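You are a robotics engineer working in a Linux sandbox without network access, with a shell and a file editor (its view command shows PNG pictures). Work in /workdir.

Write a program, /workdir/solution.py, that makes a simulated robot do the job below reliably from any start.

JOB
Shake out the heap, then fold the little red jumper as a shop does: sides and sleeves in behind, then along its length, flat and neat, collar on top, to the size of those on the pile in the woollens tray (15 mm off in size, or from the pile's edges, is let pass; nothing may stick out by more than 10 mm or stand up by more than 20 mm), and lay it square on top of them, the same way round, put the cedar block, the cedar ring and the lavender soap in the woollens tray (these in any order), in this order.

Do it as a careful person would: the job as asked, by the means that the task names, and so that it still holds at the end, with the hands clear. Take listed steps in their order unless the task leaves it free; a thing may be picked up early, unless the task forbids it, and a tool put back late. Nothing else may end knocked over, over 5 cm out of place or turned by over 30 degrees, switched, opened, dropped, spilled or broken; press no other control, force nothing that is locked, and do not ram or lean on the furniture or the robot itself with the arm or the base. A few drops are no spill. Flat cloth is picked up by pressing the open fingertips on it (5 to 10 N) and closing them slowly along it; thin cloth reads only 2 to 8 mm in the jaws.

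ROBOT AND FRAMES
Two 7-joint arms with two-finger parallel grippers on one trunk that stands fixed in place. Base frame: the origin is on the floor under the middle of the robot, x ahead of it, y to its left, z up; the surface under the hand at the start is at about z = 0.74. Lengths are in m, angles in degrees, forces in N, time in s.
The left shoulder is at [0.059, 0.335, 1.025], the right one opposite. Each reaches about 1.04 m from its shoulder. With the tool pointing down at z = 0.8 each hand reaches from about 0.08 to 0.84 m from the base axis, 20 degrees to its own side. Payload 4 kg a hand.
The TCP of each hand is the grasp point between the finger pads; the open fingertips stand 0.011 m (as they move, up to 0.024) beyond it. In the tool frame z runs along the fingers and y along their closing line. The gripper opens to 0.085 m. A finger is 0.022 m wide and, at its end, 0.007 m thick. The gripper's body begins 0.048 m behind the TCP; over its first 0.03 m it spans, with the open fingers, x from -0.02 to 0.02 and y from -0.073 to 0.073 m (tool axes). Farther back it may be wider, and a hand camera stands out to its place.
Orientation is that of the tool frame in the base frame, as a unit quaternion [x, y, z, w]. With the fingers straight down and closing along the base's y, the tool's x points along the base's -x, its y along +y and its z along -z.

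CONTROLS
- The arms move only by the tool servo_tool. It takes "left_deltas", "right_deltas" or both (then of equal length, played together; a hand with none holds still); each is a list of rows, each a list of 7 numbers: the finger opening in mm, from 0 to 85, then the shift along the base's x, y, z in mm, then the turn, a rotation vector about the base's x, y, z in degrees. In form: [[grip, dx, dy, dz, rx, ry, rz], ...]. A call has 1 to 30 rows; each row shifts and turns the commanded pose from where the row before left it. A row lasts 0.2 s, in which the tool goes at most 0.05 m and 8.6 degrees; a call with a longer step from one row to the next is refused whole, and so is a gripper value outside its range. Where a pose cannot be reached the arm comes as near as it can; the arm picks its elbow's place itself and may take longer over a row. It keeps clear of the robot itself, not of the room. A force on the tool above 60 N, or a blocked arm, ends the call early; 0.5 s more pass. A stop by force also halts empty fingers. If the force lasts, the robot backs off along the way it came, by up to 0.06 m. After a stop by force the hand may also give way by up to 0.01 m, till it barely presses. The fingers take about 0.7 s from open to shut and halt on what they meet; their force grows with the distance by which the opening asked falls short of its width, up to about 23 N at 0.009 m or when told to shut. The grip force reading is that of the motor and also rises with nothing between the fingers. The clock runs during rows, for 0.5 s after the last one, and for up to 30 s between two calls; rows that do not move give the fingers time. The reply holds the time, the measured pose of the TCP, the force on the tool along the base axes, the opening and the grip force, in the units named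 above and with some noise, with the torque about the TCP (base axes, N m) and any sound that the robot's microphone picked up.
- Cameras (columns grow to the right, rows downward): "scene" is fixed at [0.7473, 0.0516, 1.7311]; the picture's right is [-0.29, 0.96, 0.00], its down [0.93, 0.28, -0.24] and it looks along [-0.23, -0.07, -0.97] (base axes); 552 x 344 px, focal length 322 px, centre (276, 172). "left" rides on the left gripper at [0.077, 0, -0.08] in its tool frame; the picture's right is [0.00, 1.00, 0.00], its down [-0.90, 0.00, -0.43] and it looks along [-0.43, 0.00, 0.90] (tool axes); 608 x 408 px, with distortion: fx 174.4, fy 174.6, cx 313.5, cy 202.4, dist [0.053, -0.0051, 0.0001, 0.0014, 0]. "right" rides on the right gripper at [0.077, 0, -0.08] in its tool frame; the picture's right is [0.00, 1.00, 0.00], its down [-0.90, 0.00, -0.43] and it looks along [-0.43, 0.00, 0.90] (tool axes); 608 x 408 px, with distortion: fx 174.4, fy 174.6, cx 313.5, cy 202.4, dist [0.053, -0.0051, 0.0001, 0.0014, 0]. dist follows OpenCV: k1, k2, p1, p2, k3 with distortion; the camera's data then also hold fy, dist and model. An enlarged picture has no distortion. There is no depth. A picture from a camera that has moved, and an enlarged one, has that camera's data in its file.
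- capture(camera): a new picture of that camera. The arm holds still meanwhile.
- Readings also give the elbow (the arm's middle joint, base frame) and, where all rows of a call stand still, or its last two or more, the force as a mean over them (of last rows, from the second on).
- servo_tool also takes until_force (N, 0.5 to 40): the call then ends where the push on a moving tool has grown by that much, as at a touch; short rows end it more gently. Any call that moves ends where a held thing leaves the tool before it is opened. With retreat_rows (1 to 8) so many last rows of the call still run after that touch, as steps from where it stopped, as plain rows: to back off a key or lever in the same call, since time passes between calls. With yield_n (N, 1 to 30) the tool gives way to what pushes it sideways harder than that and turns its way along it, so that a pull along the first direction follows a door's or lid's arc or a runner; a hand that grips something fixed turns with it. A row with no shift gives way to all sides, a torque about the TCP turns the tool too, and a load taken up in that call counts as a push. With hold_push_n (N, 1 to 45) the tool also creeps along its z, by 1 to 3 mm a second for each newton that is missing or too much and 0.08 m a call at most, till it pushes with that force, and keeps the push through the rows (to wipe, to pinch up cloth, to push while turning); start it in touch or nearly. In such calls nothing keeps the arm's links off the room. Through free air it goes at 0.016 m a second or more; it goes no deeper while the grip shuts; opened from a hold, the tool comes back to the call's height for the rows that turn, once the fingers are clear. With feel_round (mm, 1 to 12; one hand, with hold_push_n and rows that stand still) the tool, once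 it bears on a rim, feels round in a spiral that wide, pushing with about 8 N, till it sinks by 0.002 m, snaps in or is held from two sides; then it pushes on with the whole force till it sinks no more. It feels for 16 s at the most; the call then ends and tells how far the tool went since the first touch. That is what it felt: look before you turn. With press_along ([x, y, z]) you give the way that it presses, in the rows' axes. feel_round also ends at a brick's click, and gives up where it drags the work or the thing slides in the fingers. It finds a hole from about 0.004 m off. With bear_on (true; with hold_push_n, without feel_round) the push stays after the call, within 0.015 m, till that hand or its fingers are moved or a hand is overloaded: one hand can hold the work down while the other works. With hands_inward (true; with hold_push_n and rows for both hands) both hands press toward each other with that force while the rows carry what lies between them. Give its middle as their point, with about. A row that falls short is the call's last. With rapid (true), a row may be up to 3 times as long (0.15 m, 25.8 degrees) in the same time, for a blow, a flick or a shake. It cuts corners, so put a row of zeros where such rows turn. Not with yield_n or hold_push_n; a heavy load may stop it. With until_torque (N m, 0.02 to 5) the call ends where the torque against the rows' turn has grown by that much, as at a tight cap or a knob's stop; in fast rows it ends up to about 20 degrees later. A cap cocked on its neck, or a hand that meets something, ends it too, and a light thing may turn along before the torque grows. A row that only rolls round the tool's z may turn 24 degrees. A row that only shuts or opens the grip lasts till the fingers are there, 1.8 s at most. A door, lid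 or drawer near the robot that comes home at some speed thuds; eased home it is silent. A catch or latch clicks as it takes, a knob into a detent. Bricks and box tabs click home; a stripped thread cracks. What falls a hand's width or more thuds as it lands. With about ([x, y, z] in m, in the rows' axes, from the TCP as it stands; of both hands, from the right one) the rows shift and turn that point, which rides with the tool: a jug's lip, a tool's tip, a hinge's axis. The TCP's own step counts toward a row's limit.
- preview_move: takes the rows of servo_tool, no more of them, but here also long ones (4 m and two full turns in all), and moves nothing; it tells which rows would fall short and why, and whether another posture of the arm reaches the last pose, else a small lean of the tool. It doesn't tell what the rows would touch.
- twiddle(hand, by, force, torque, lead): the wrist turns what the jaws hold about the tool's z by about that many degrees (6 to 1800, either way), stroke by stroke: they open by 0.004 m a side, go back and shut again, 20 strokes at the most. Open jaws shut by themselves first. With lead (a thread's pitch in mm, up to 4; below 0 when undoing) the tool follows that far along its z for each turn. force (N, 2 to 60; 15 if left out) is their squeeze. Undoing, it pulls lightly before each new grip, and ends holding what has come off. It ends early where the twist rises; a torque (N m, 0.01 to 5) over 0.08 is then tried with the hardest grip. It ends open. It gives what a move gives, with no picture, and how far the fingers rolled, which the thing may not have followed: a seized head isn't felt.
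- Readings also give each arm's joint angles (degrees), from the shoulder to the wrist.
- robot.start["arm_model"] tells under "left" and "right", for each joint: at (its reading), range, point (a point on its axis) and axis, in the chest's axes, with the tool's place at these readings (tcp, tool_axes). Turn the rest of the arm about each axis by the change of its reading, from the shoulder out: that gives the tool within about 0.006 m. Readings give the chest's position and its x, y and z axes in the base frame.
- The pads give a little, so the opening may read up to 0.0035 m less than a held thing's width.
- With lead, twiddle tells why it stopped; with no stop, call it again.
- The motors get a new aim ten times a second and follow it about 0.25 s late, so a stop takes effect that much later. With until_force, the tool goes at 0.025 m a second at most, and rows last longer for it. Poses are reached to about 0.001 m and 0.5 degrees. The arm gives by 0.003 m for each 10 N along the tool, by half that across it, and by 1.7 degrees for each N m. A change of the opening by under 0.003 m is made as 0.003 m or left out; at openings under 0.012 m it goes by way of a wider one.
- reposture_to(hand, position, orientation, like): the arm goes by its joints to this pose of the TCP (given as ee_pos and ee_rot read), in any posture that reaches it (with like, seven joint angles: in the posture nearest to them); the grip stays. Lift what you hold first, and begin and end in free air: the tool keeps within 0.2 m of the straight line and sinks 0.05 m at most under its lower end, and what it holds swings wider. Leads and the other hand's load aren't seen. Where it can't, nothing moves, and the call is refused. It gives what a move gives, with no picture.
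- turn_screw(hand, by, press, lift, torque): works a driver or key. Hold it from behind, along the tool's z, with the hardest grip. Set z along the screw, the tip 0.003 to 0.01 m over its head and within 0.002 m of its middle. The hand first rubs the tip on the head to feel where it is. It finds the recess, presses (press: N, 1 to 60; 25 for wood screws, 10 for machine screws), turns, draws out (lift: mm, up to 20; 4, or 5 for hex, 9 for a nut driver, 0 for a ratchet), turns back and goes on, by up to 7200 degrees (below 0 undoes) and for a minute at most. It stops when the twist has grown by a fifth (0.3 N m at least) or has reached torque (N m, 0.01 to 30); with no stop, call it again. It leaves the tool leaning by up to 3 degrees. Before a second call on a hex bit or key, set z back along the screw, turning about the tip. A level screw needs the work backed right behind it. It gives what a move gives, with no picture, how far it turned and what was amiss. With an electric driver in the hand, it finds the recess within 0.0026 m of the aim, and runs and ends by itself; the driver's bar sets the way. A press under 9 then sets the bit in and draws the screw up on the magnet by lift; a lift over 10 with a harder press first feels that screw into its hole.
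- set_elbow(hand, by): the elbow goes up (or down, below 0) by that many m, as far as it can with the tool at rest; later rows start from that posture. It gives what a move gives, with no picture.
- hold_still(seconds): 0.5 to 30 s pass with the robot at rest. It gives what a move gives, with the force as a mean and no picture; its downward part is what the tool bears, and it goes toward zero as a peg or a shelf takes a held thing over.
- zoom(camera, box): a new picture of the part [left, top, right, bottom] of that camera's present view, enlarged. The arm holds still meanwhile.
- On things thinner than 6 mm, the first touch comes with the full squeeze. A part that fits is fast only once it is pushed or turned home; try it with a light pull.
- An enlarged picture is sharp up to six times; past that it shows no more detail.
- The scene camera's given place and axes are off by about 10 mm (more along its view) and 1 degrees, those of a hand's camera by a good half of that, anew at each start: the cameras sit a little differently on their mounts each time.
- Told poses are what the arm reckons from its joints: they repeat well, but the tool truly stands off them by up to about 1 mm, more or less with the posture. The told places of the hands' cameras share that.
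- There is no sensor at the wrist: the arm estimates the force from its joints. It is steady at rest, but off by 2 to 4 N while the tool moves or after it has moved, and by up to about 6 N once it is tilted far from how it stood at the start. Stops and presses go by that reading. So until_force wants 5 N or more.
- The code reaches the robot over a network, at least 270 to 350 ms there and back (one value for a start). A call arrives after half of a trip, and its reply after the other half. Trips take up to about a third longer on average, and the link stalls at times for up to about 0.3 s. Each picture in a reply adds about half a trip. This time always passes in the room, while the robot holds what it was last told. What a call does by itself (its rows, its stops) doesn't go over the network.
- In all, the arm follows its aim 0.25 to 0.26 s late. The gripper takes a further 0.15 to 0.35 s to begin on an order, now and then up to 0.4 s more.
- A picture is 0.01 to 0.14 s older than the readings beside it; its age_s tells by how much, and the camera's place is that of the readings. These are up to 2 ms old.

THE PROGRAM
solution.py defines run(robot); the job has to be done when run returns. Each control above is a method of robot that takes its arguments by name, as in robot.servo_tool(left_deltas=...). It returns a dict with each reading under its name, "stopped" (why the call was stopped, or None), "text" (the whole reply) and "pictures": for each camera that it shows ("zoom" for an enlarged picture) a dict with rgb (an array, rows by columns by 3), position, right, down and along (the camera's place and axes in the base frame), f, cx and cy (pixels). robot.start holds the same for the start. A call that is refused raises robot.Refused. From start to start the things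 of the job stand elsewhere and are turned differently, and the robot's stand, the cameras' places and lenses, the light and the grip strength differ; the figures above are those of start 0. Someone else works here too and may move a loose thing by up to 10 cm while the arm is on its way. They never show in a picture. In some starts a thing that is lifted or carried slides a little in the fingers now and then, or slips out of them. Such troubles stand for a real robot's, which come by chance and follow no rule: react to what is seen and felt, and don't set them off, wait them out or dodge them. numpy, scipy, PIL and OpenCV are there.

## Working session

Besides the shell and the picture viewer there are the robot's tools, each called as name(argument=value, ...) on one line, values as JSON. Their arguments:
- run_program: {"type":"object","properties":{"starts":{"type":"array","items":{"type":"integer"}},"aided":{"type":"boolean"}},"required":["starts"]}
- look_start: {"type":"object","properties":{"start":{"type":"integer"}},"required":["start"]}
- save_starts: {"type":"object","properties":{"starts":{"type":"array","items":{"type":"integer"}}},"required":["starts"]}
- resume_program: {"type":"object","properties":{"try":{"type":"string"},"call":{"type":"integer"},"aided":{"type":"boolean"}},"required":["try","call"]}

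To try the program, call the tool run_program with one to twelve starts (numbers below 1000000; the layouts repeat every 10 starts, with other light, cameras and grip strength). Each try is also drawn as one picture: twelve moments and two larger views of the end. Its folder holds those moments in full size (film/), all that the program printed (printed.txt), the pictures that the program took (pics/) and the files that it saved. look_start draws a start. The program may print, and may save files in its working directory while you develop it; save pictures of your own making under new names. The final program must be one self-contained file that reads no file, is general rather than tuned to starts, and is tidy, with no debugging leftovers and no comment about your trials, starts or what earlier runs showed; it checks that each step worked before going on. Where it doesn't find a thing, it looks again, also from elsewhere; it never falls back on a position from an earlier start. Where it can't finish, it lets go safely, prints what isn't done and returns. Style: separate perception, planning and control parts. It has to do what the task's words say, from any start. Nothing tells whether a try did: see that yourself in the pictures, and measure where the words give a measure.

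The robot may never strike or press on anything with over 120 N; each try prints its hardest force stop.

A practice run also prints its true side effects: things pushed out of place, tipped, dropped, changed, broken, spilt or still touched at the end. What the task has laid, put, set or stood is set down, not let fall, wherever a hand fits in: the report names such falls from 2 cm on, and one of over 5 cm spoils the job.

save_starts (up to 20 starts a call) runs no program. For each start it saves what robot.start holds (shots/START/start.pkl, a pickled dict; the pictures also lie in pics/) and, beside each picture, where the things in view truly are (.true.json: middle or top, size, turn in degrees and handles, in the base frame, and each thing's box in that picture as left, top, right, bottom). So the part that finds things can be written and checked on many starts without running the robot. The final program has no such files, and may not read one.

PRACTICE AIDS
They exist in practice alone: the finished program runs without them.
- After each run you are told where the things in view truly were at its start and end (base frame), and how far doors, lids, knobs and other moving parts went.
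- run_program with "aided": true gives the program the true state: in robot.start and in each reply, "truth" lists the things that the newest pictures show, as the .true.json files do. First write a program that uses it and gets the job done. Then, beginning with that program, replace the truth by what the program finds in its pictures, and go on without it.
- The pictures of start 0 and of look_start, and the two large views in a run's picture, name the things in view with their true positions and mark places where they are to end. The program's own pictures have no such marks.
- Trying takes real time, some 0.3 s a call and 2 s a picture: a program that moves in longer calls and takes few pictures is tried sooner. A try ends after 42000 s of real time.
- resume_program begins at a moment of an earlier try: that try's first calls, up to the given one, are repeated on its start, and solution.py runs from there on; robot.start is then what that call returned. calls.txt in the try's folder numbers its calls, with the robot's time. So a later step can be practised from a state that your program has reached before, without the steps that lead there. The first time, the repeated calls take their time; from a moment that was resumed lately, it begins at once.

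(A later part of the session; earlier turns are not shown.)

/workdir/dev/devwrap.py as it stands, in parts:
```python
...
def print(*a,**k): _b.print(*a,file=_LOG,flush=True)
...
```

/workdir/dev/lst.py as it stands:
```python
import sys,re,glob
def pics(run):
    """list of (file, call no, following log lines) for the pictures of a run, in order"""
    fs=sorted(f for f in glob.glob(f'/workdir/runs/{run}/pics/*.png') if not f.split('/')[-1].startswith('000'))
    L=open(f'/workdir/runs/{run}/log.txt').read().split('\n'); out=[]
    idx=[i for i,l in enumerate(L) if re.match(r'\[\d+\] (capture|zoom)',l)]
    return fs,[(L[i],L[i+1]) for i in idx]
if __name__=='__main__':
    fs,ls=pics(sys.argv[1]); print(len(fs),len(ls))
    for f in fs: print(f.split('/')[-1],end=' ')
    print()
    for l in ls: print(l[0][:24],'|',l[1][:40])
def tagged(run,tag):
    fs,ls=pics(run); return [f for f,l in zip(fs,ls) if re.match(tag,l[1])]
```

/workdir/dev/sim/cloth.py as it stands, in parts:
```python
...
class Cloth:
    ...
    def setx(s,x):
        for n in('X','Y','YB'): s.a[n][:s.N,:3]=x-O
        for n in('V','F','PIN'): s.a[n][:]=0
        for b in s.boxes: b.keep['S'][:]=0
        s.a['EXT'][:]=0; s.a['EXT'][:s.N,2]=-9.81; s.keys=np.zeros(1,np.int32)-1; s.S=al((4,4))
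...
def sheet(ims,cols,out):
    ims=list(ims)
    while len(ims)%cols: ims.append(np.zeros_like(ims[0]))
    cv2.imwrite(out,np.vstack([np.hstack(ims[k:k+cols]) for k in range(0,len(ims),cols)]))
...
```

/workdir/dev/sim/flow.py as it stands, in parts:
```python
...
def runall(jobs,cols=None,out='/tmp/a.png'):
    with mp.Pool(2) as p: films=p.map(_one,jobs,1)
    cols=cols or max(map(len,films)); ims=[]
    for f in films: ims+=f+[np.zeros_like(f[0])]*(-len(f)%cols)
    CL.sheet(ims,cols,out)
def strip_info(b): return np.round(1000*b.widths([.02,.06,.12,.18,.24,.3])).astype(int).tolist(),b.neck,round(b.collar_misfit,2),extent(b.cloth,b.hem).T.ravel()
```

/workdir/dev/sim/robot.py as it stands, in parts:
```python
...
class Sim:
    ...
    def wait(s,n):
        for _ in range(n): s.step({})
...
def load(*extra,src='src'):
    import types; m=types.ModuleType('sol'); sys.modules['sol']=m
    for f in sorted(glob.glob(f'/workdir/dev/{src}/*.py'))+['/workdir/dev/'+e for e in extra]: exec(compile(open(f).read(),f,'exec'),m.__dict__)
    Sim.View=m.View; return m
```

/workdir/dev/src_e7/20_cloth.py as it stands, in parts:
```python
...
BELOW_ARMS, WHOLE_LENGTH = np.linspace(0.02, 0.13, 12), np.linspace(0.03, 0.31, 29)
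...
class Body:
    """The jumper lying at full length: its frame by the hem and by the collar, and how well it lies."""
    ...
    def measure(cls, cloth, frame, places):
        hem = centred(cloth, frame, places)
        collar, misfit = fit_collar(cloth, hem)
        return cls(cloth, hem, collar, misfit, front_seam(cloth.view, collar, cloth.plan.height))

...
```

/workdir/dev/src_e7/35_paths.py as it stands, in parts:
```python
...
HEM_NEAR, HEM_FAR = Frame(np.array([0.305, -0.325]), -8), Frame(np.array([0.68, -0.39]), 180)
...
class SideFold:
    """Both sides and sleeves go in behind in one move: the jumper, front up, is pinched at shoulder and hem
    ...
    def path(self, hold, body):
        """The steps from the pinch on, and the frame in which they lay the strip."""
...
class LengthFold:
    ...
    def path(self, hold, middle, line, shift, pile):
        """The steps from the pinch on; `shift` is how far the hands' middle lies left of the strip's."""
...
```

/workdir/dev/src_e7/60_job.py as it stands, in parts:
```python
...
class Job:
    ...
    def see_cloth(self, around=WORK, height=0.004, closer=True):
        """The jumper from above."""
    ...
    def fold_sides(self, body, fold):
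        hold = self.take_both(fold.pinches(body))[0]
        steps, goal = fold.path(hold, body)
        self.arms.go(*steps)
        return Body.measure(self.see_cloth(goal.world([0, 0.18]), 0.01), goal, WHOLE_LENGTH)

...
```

View /tmp/b.png

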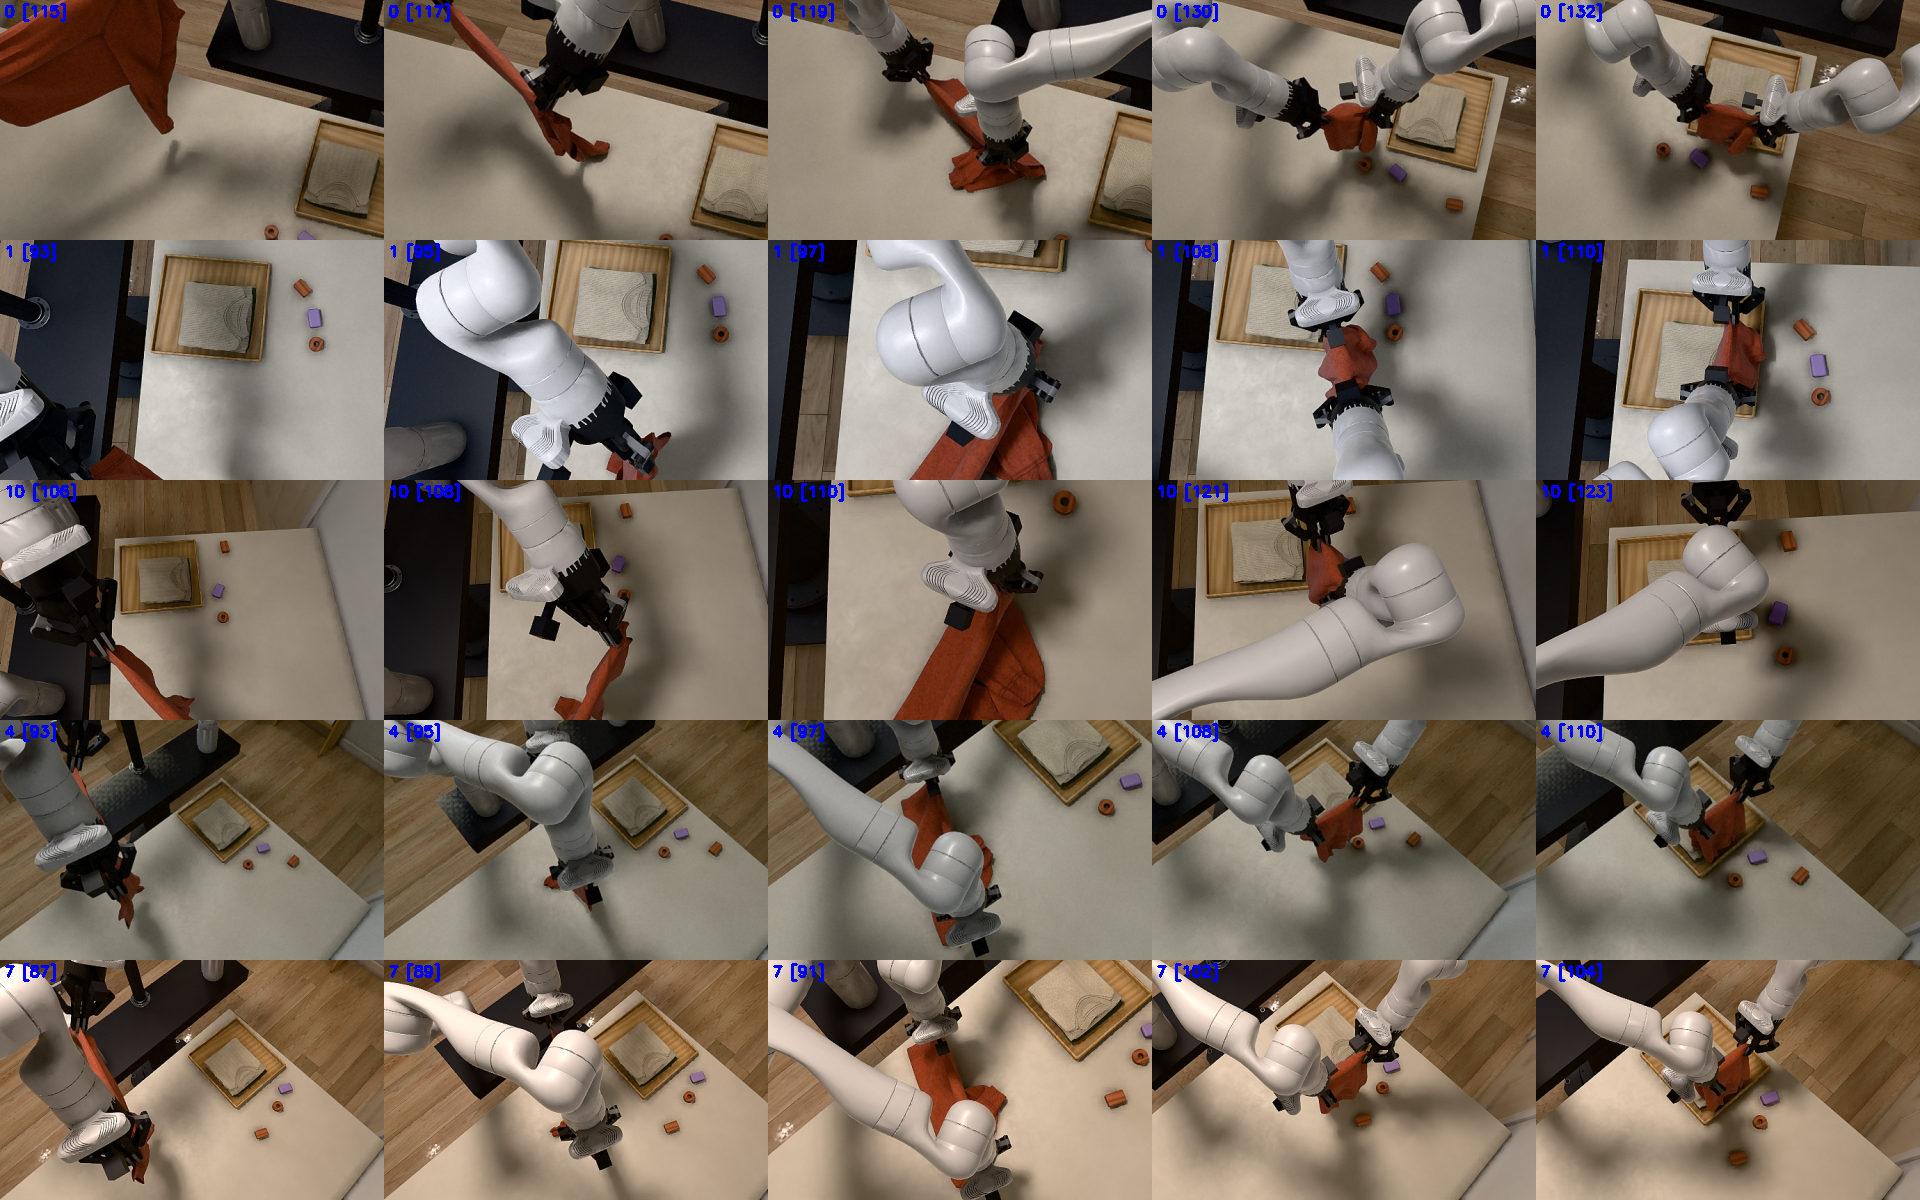

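```bash
cd /workdir/dev/sim; pkill -f r1.py; cat > r2.py <<'E'
import glob,pickle,numpy as np
np.set_printoptions(precision=1,suppress=True,linewidth=220)
X=[];Y=[];side=[]
for f in glob.glob('/tmp/r1/*.pkl'):
    o=pickle.load(open(f,'rb'))
    for t in o['trials']:
        if 'u' not in t: continue
        J,K=t['J'],t['K']; su,hu=J['shoulder'][0],J['hem'][0]
        X.append([su*1e3,hu*1e3,(J['side_turn'][0]-2*su)*1e3,(J['side_turn'][1]-2*hu)*1e3,(J['sleeve_turn']-J['side_turn'][0]-2*su)*1e3,J['sleeve_shift']*1e3,J['speed']*1e3,J['pull']*1e3,J['opening'],K['top']*1e3,K['inset']*1e3,K['opening'],K['lean'],K['speed']*1e3,o['i']%2])
        e=t['strip'][3]; Y.append([*t['strip'][0],(e[1]-e[0])*1e3,np.ptp(t['u'])*1e3,t['v'][0]*1e3,t['v'][1]*1e3,*np.array(t['h'])*1e3])
X=np.array(X);Y=np.array(Y); print(X.shape)
names='su hu d0 d1 d2 shift speed pull open top inset kopen lean kspeed far'.split(); yn='w02 w06 w12 w18 w24 w30 sW pW v0 v1 hmed h95 hmax'.split()
from scipy.optimize import least_squares
print('mean X',dict(zip(names,X.mean(0).round(1)))); Z=(X-X.mean(0))/np.ptp(X,axis=0)
print('      ',*[f'{n:>6}' for n in names],'  const  resid(50,90)')
for j,n in enumerate(yn):
    A=np.c_[Z,np.ones(len(Z))]; b=least_squares(lambda b:A@b-Y[:,j],np.linalg.lstsq(A,Y[:,j],rcond=None)[0],loss='soft_l1',f_scale=3).x
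    print(f'{n:6}',*[f'{v:6.1f}' for v in b],np.percentile(abs(A@b-Y[:,j]),[50,90]))
print('range ',*[f'{v:6.1f}' for v in np.ptp(X,axis=0)])
E
python r2.py
cat > c2.py <<'E'
from flow import *
import glob
V=[dict(shoulder=(.089,.32),hem=(.064,.02),side_turn=(.192,.13),sleeve_turn=.37),dict(shoulder=(.082,.322),hem=(.07,.02),side_turn=(.176,.14),sleeve_turn=.35)]
def run(L,k,v):
    j=L.job; L.c.setx(pickle.load(open(f'/tmp/r1/{k}.pkl','rb'))['flat']); L.R.H.calm=0; L.R.wait(3)
    body=Body.measure(j.see_cloth(),(HEM_NEAR,HEM_FAR)[k%2],BELOW_ARMS); st=j.fold_sides(body,SideFold(**V[v])); L.R.film=L.R.film[-1:]; return strip_info(st)[0]
if __name__=='__main__': runall([(run,dict(k=k,v=v,par=p)) for p in(dict(),dict(L=.014),dict(L=.014,mu=.9,mut=.8)) for v in(0,1) for k in(2,3)],1)
E
OMP_NUM_THREADS=1 python c2.py
```

```text
(456, 15)
mean X {'su': np.float64(84.8), 'hu': np.float64(62.8), 'd0': np.float64(12.4), 'd1': np.float64(2.2), 'd2': np.float64(-0.6), 'shift': np.float64(34.5), 'speed': np.float64(45.1), 'pull': np.float64(6.2), 'open': np.float64(42.6), 'top': np.float64(162.6), 'inset': np.float64(23.7), 'kopen': np.float64(65.4), 'lean': np.float64(17.5), 'kspeed': np.float64(37.7), 'far': np.float64(0.5)}
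           su     hu     d0     d1     d2  shift  speed   pull   open    top  inset  kopen   lean kspeed    far   const  resid(50,90)
w02       1.5   37.9    0.8   10.0   -0.1    4.0   -3.0    2.1    9.9   -0.4   -0.9   -0.4    0.2   -0.5    0.4  153.8 [3.3 9.8]
w06       5.9   30.8    2.2    8.9   -0.4    4.1   -2.8    2.8    9.4   -0.6   -0.7   -0.4    0.4    0.2    0.8  156.5 [2.9 9.2]
w12      11.3   20.2    5.4    6.9   -2.1    6.3   -0.8    5.0   10.9   -0.6   -0.6   -0.2    1.6    0.0    1.1  159.8 [ 3.5 10.4]
w18      15.5   11.9    5.6    3.9    0.9    3.4   -0.1    5.4    9.9   -1.0   -0.1   -0.2   -0.2    1.1    1.2  163.6 [ 4.  14.5]
w24      19.5    5.0   10.0    2.5    3.5   -3.2    1.2    2.5   10.8   -0.1    0.3   -0.2    0.9    0.7    0.2  165.0 [ 3.6 12.2]
w30      29.5    2.1   14.2   -0.6    4.5  -10.0    1.1    2.0   12.8   -1.7    0.7    0.3   -0.3    1.0   -0.9  169.2 [ 4.2 13. ]
sW       11.9    6.5    9.9    0.3   -3.9    1.4    2.4    2.5   11.0   -1.1    1.0   -2.7   -0.6   -0.1   -1.5  179.7 [ 4.9 17.4]
pW        8.4   18.5    2.7    3.7   -2.0    2.0    0.1    4.5    8.5    0.2   -9.3   -3.1  -10.2   -0.8   -0.7  193.4 [ 7.4 17.7]
v0       -0.7   -1.5    0.1   -0.7   -1.3   -1.1    0.8    0.3   -0.3    2.5    0.6  -14.4   -2.3    0.0    0.9  -95.1 [2.2 5.7]
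v1        6.0   -3.6    1.0    1.5   -1.5   -4.8    0.8   -2.6   -0.4   28.8   -2.6  -16.9   -2.0   -2.7    7.1   99.9 [ 6.3 36.7]
hmed     -2.9   -4.4   -0.2   -2.6   -1.9    0.5   -0.1   -1.2   -1.7    0.9    1.6    1.0    2.6    0.5    1.0   27.3 [2.3 6. ]
h95      -2.5   -1.6    0.6   -0.2    1.4    4.2   -0.5   -2.1   -0.3    2.1   -0.2    2.1    0.0   -0.2    1.3   42.3 [2.8 6.8]
hmax     -0.6   -0.3    0.8   -0.7    2.9    4.7   -1.2   -2.2    0.9    3.4    0.0    2.4    0.0   -0.1    1.3   47.4 [3.5 8.5]
range    14.0   24.7   25.0   24.9   39.9   69.8   30.0    8.0   25.9   24.9   22.9   30.0   24.9   24.8    1.0
run {'k': 3, 'v': 0, 'par': {}} [162, 168, 170, 179, 184, 198] (10s)
run {'k': 2, 'v': 0, 'par': {}} [151, 155, 163, 175, 177, 185] (12s)
run {'k': 2, 'v': 1, 'par': {}} [163, 161, 161, 157, 160, 160] (12s)
run {'k': 3, 'v': 1, 'par': {}} [178, 169, 169, 171, 169, 167] (10s)
run {'k': 2, 'v': 0, 'par': {'L': 0.014}} [70, 82, 77, 80, 178, 108] (19s)
run {'k': 3, 'v': 0, 'par': {'L': 0.014}} [408, 270, 141, 93, 53, 121] (23s)
run {'k': 2, 'v': 1, 'par': {'L': 0.014}} [156, 159, 163, 165, 162, 160] (19s)
run {'k': 3, 'v': 1, 'par': {'L': 0.014}} [206, 291, 174, 107, 89, 326] (22s)
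run {'k': 2, 'v': 0, 'par': {'L': 0.014, 'mu': 0.9, 'mut': 0.8}} [77, 89, 88, 103, 171, 0] (20s)
run {'k': 3, 'v': 0, 'par': {'L': 0.014, 'mu': 0.9, 'mut': 0.8}} [208, 300, 170, 115, 96, 0] (22s)
run {'k': 2, 'v': 1, 'par': {'L': 0.014, 'mu': 0.9, 'mut': 0.8}} [156, 158, 161, 163, 161, 161] (18s)
run {'k': 3, 'v': 1, 'par': {'L': 0.014, 'mu': 0.9, 'mut': 0.8}} [199, 171, 192, 131, 172, 162] (22s)
```

```bash
cd /workdir/dev; cat > /tmp/v5.py <<'E'
import sys; sys.path.insert(0,'/workdir/dev')
from lst import *; from tops import *
ims=[]
for k in (5,8,2,4):
    fs,ls=pics(f'013_start{k}')
    i=[i for i,l in enumerate(ls) if l[1].startswith('final')][-1]
    im=cv2.imread(fs[i+2]); g=np.percentile(im,97); im=(255*np.clip(im/g,0,1)**.7).astype(np.uint8); ims.append(cv2.resize(im,None,fx=1.5,fy=1.5,interpolation=cv2.INTER_CUBIC))
sheet(ims,2,'/tmp/b.png')
E
python /tmp/v5.py
```

```text
(no output)
```

View /tmp/b.png

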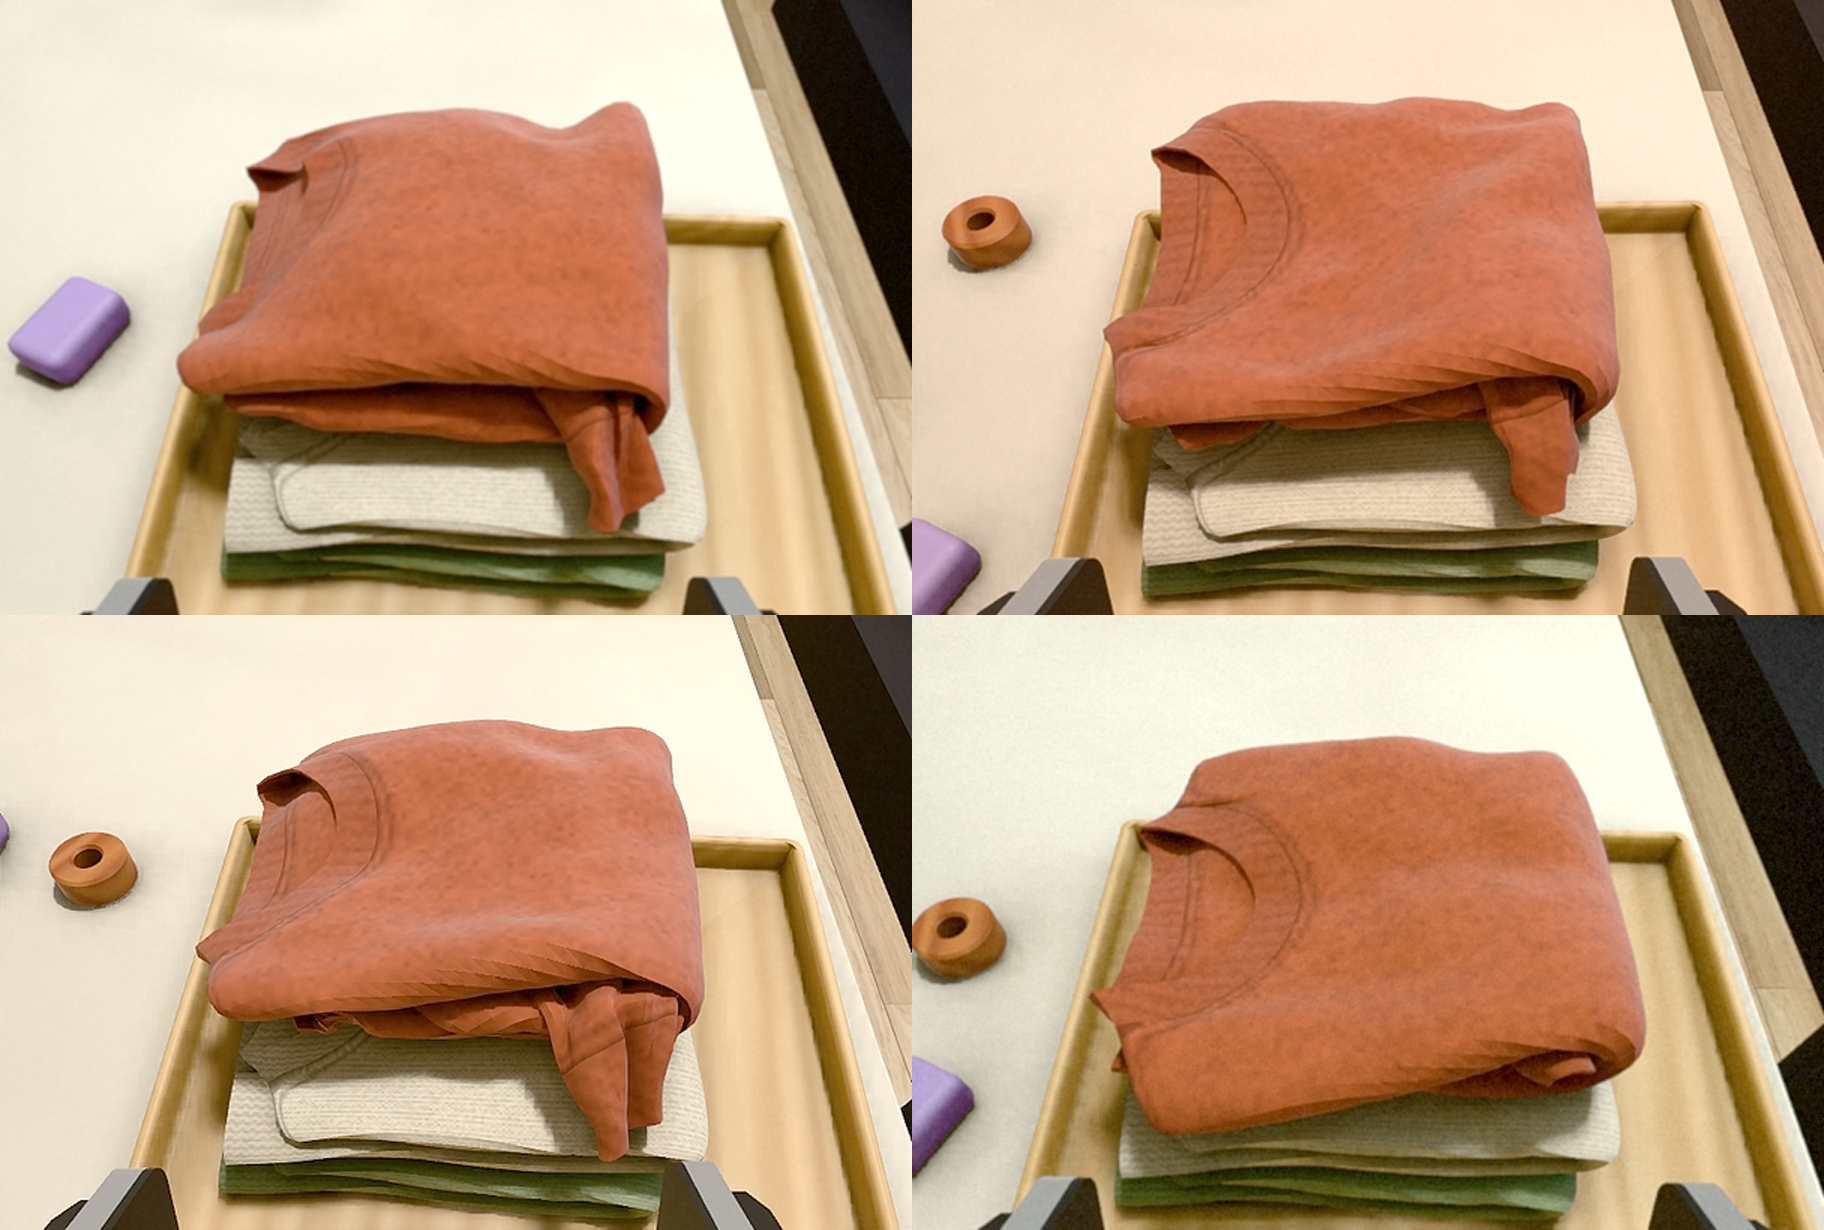

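```bash
cd /workdir/dev; wc -l src/*.py; cat src/00_head.py src/10_camera.py src/15_things.py src/17_tray.py
```

```text
   68 src/00_head.py
   93 src/10_camera.py
   90 src/15_things.py
   63 src/17_tray.py
  204 src/20_cloth.py
  160 src/30_tool.py
  164 src/35_paths.py
   54 src/40_grasp.py
  134 src/50_control.py
  262 src/60_job.py
 1292 total
"""Shake out a jumper, fold it, lay it on the pile and put the small things in the tray.

Parts: geometry, perception (pictures in, measures out), planning (measures in,
hand paths out), control (hand paths to the robot) and the job that ties them up.
Lengths are in metres, angles in degrees and finger openings in millimetres.
"""
from dataclasses import dataclass, replace

import cv2
import numpy as np
from scipy import ndimage
from scipy.optimize import least_squares
from scipy.spatial.transform import Rotation

HANDS = ("left", "right")
OTHER = {"left": "right", "right": "left"}
SIDE = {"left": 1, "right": -1}
SHOULDER = {"left": np.array([0.059, 0.335, 1.025]), "right": np.array([0.059, -0.335, 1.025])}
TABLE = 0.74
UP = np.array([0.0, 0.0, 1.0])


class Setback(Exception):
    """A step did not come out as it should."""


# ---------------------------------------------------------------- geometry

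def norm(v):
    return float(np.linalg.norm(v))


def unit(v):
    return np.asarray(v, float) / (norm(v) + 1e-12)


def azimuth(v):
    return float(np.degrees(np.arctan2(v[1], v[0])))


def heading(angle):
    return np.array([np.cos(np.radians(angle)), np.sin(np.radians(angle))])


def wrap(angle, period=360):
    return (angle + period / 2) % period - period / 2


def above(xy, height):
    return np.array([xy[0], xy[1], TABLE + height])


@dataclass
class Frame:
    """A frame on the table: v runs along the azimuth `angle`, u to the left of that."""
    origin: np.ndarray
    angle: float

    @property
    def axes(self):
        return np.array([heading(self.angle + 90), heading(self.angle)])

    def world(self, uv):
        return self.origin + np.asarray(uv, float) @ self.axes

    def local(self, xy):
        return (np.asarray(xy, float)[..., :2] - self.origin) @ self.axes.T


# -------------------------------------------------------------- perception

class View:
    """A picture with its camera; `mount` (turn, shift) corrects the camera's told place."""

    def __init__(self, picture, mount=np.zeros(6)):
        self.picture = picture
        self.rgb = picture["rgb"]
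        told = np.array([picture["right"], picture["down"], picture["along"]]).T
        self.axes = told @ Rotation.from_rotvec(mount[:3]).as_matrix()
        self.position = picture["position"] + told @ mount[3:]
        self.focal = np.array([picture["f"], picture.get("fy", picture["f"])])
        self.centre = np.array([picture["cx"], picture["cy"]]) - 0.5
        self.dist = np.array(picture.get("dist", np.zeros(5)), float)

    def project(self, points):
        p = (np.atleast_2d(points) - self.position) @ self.axes
        x, y = (p[:, :2] / np.maximum(p[:, 2:], 1e-3)).T
        k1, k2, p1, p2, k3 = self.dist
        r2 = np.minimum(x * x + y * y, 6.0)
        gain = 1 + r2 * (k1 + r2 * (k2 + r2 * k3))
        bent = np.c_[x * gain + 2 * p1 * x * y + p2 * (r2 + 2 * x * x),
                     y * gain + 2 * p2 * x * y + p1 * (r2 + 2 * y * y)]
        return bent * self.focal + self.centre

    def rays(self, pixels):
        flat = ((np.asarray(pixels, float) - self.centre) / self.focal).reshape(-1, 1, 2)
        xy = cv2.undistortPoints(flat, np.eye(3), self.dist).reshape(-1, 2)
        return np.c_[xy, np.ones(len(xy))] @ self.axes.T

    def on_plane(self, pixels, height):
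        rays = self.rays(pixels)
        along = (TABLE + height - self.position[2]) / np.minimum(rays[:, 2:], -1e-3)
        return (self.position + rays * along)[:, :2]

    def box(self, points):
        """The part of the picture that holds these points."""
        pixels = self.project(points)
        size = np.array(self.rgb.shape[1::-1])
        low = np.clip(pixels.min(0), 0, size - 20)
        high = np.clip(pixels.max(0), low + 20, size)
        return [int(v) for v in (*low, *high)]


class Plan:
    """A view redrawn as seen from straight above: rows run along v, columns along u."""

    def __init__(self, view, frame, u_range, v_range, height, step=0.001):
        self.view, self.frame, self.step, self.height = view, frame, step, height
        self.corner = np.array([u_range[0], v_range[0]])
        grid = np.stack(np.meshgrid(np.arange(*u_range, step), np.arange(*v_range, step)), -1)
        xy = frame.world(grid.reshape(-1, 2))
        pixels = view.project(np.c_[xy, np.full(len(xy), TABLE + height)])
        pixels = pixels.reshape(grid.shape).astype(np.float32)
        self.uv = grid
        self.rgb = cv2.remap(view.rgb.astype(np.float32), pixels, None, cv2.INTER_LINEAR)
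        self.seen = np.all((pixels >= 0) & (pixels <= np.array(view.rgb.shape[1::-1]) - 1), axis=-1)

    def world(self, cells):
        """Table points of cells given as (column, row)."""
        return self.frame.world(self.corner + np.asarray(cells, float) * self.step)

    def points(self, mask):
        return self.frame.world(self.uv[mask])

    def sample(self, layer, xy):
        cells = (self.frame.local(xy) - self.corner) / self.step
        return ndimage.map_coordinates(layer.astype(np.float32), [cells[..., 1], cells[..., 0]], order=1)


BASE = Frame(np.zeros(2), 0.0)


def disc(radius):
    return cv2.getStructuringElement(cv2.MORPH_ELLIPSE, (2 * int(radius) + 1,) * 2)


def opened(mask, radius):
    return cv2.morphologyEx(mask.astype(np.uint8), cv2.MORPH_OPEN, disc(radius)) > 0


def closed(mask, radius):
    return cv2.morphologyEx(mask.astype(np.uint8), cv2.MORPH_CLOSE, disc(radius)) > 0


def grown(mask, radius):
    return cv2.dilate(mask.astype(np.uint8), disc(radius)) > 0


def largest(mask):
    count, labels, stats, _ = cv2.connectedComponentsWithStats(mask.astype(np.uint8))
    return labels == 1 + np.argmax(stats[1:, cv2.CC_STAT_AREA]) if count > 1 else mask


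def tints(plan):
    """How much redder and how much bluer than the table each cell is."""
    logs = np.log(cv2.GaussianBlur(plan.rgb, (0, 0), 1.0) + 4)
    red, blue = logs[..., 0] - logs[..., 1], logs[..., 2] - logs[..., 1]
    pale = plan.seen & (np.abs(red) < 0.17) & (logs[..., 1] > np.log(45))
    if not pale.any():
        return red, blue
    return red - np.median(red[pale]), blue - np.median(blue[pale])


@dataclass
class Thing:
    """A small thing: its middle on the table and the azimuth of its long side."""
    name: str
    xy: np.ndarray
    angle: float
    pixel: np.ndarray
    view: View


THING_SIZE = {"cedar block": (0.045, 0.028, 0.020), "cedar ring": (0.037, 0.037, 0.017),
              "lavender soap": (0.050, 0.032, 0.020)}
THING_MIDDLE = 0.0095
ROUNDING = 0.003     # what the rounded edges take off the outline


def silhouette(plan, name, xy, angle, floor):
    """The cells that a small thing would cover if it lay there."""
    length, width, height = np.array(THING_SIZE[name]) - ROUNDING
    if name == "cedar ring":
        outline = length / 2 * heading(np.arange(0, 360, 15)).T
    else:
        outline = np.array([[1, 1], [1, -1], [-1, -1], [-1, 1]]) * [width / 2, length / 2]
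    eye, level = plan.view.position[:2], plan.view.position[2] - TABLE
    points = np.vstack([eye + (Frame(xy, angle).world(outline) - eye) * (level - plan.height) / (level - z)
                        for z in (floor + ROUNDING / 2, floor + ROUNDING / 2 + height)])
    cells = np.round(16 * (plan.frame.local(points) - plan.corner) / plan.step).astype(np.int32)
    return cv2.fillConvexPoly(np.zeros(plan.seen.shape, np.uint8), cv2.convexHull(cells), 1, shift=4) > 0


def find_things(view, x_range=(0.5, 0.92), y_range=(-0.45, 0.3), floor=0.0):
    """The small things that this view shows whole."""
    plan = Plan(view, BASE, y_range, x_range, floor + THING_MIDDLE)
    red, blue = tints(plan)
    lit = plan.seen & (plan.rgb.max(-1) > 26)
    things = []
    for names, mask in ((["lavender soap"], blue > 0.2), (["cedar block", "cedar ring"], red > 0.33)):
        count, labels, stats, _ = cv2.connectedComponentsWithStats(opened(lit & mask, 2).astype(np.uint8))
        for label in range(1, count):
            left, top, columns, rows, area = stats[label]
            if not 500 < area < 3800:
                continue
            u, v = plan.corner + np.array([left + columns / 2, top + rows / 2]) * plan.step
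            patch = Plan(view, BASE, (u - 0.05, u + 0.05), (v - 0.05, v + 0.05), plan.height)
            solid = ndimage.binary_fill_holes(plan.sample(labels == label, BASE.world(patch.uv)) > 0.5)
            if not patch.seen[grown(solid, 3)].all():
                continue
            xy = patch.points(solid).mean(0)
            fits = []
            for name in names:
                for angle in [0] if name == "cedar ring" else range(0, 180, 3):
                    shape = silhouette(patch, name, xy, angle, floor)
                    fits.append(((shape & solid).sum() / (shape | solid).sum(), name, angle))
            fit, name, angle = max(fits)
            if fit > 0.78:
                things.append(Thing(name, xy, angle, view.project(above(xy, plan.height))[0], view))
    return things


def calibrate(sightings):
    """How each hand camera sits on its mount, from (hand, thing) sightings out of several poses."""
    places, groups = [], []
    for _, thing in sightings:
        near = [i for i, place in enumerate(places) if norm(place - thing.xy) < 0.033]
        groups.append(near[0] if near else len(places))
        if not near:
            places.append(thing.xy)
    spread = np.tile([0.009] * 3 + [0.004] * 3, 2)

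    def misfit(x):
        mounts = dict(zip(HANDS, x[:12].reshape(2, 6)))
        misses = [View(thing.view.picture, mounts[hand]).on_plane([thing.pixel], THING_MIDDLE)[0]
                  - x[12:].reshape(-1, 2)[group] for (hand, thing), group in zip(sightings, groups)]
        return np.r_[np.ravel(misses) / 0.0007, 0.5 * x[:12] / spread]

    fit = least_squares(misfit, np.r_[np.zeros(12), np.ravel(places)], loss="soft_l1", x_scale=0.005)
    fit = least_squares(misfit, fit.x, loss="cauchy", f_scale=1.5, x_scale=0.005)
    return dict(zip(HANDS, fit.x[:12].reshape(2, 6)))


@dataclass
class Box:
    """A rectangle on the table; its size is given along u and along v of its frame."""
    frame: Frame
    size: np.ndarray

    def corners(self, margin=0.0):
        return self.frame.world(np.array([[1, 1], [1, -1], [-1, -1], [-1, 1]]) * (self.size / 2 + margin))


def fit_box(plan, mask, near=0.0):
    """The rectangle that the mask's sides follow, its v axis within 45 degrees of `near`."""
    outline = max(cv2.findContours(mask.astype(np.uint8), cv2.RETR_EXTERNAL, cv2.CHAIN_APPROX_NONE)[0], key=len)
    points = plan.world(outline[:, 0])
    angle = near + wrap(-cv2.minAreaRect(outline)[2] - near + plan.frame.angle, 90)
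    uv = Frame(np.zeros(2), angle).local(points)

    def gaps(x):
        return (np.abs(Frame(x[:2], x[2]).local(points)) - x[3:] / 2).max(1) / 0.001

    fit = least_squares(gaps, [*plan.points(mask).mean(0), angle, *np.ptp(uv, axis=0)],
                        loss="soft_l1", x_scale=[0.01, 0.01, 5, 0.01, 0.01]).x
    return Box(Frame(fit[:2], fit[2]), fit[3:] + plan.step)


TRAY_RIM, TRAY_FLOOR, TRAY_WALL = 0.022, 0.005, 0.006
PILE_TOP, PILE_EDGE = 0.056, 0.04


def wood_mask(plan):
    red, blue = tints(plan)
    return plan.seen & (red > 0.1) & (red < 0.5) & (blue < -0.25)


def find_tray(view):
    """The tray's rim, or None."""
    plan = Plan(view, BASE, (-0.2, 0.245), (0.245, 0.66), TRAY_RIM)
    wood = largest(opened(closed(wood_mask(plan), 3), 1))
    if wood.sum() * plan.step ** 2 < 0.012:
        return None
    hull = cv2.convexHull(np.argwhere(wood)[:, ::-1].astype(np.int32))
    tray = fit_box(plan, cv2.fillConvexPoly(np.zeros(wood.shape, np.uint8), hull, 1) > 0)
    return tray if np.all((tray.size > 0.24) & (tray.size < 0.32)) else None


def find_pile(view, tray):
    """The top jumper of the pile, or None."""
    plan = Plan(view, tray.frame, (-0.2, 0.2), (-0.2, 0.2), PILE_EDGE)
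    rim = view.on_plane(view.project([above(xy, TRAY_RIM) for xy in tray.corners(-0.003)]), PILE_EDGE)
    cells = np.round((plan.frame.local(rim) - plan.corner) / plan.step).astype(np.int32)
    inside = cv2.fillConvexPoly(np.zeros(plan.seen.shape, np.uint8), cells, 1) > 0
    red, _ = tints(plan)
    green = plan.rgb[..., 1]
    middle = np.linalg.norm(plan.uv, axis=-1) < 0.04
    knit = inside & (red < 0.6 * np.median(red[middle]) + 0.4 * np.percentile(red[inside], 75))
    knit &= green > 0.45 * np.median(green[middle])
    knit = largest(opened(ndimage.binary_fill_holes(closed(opened(knit, 2), 4)), 8))
    if not knit.any():
        return None
    pile = fit_box(plan, knit)
    return pile if np.all((pile.size > 0.15) & (pile.size < 0.22)) else None
```

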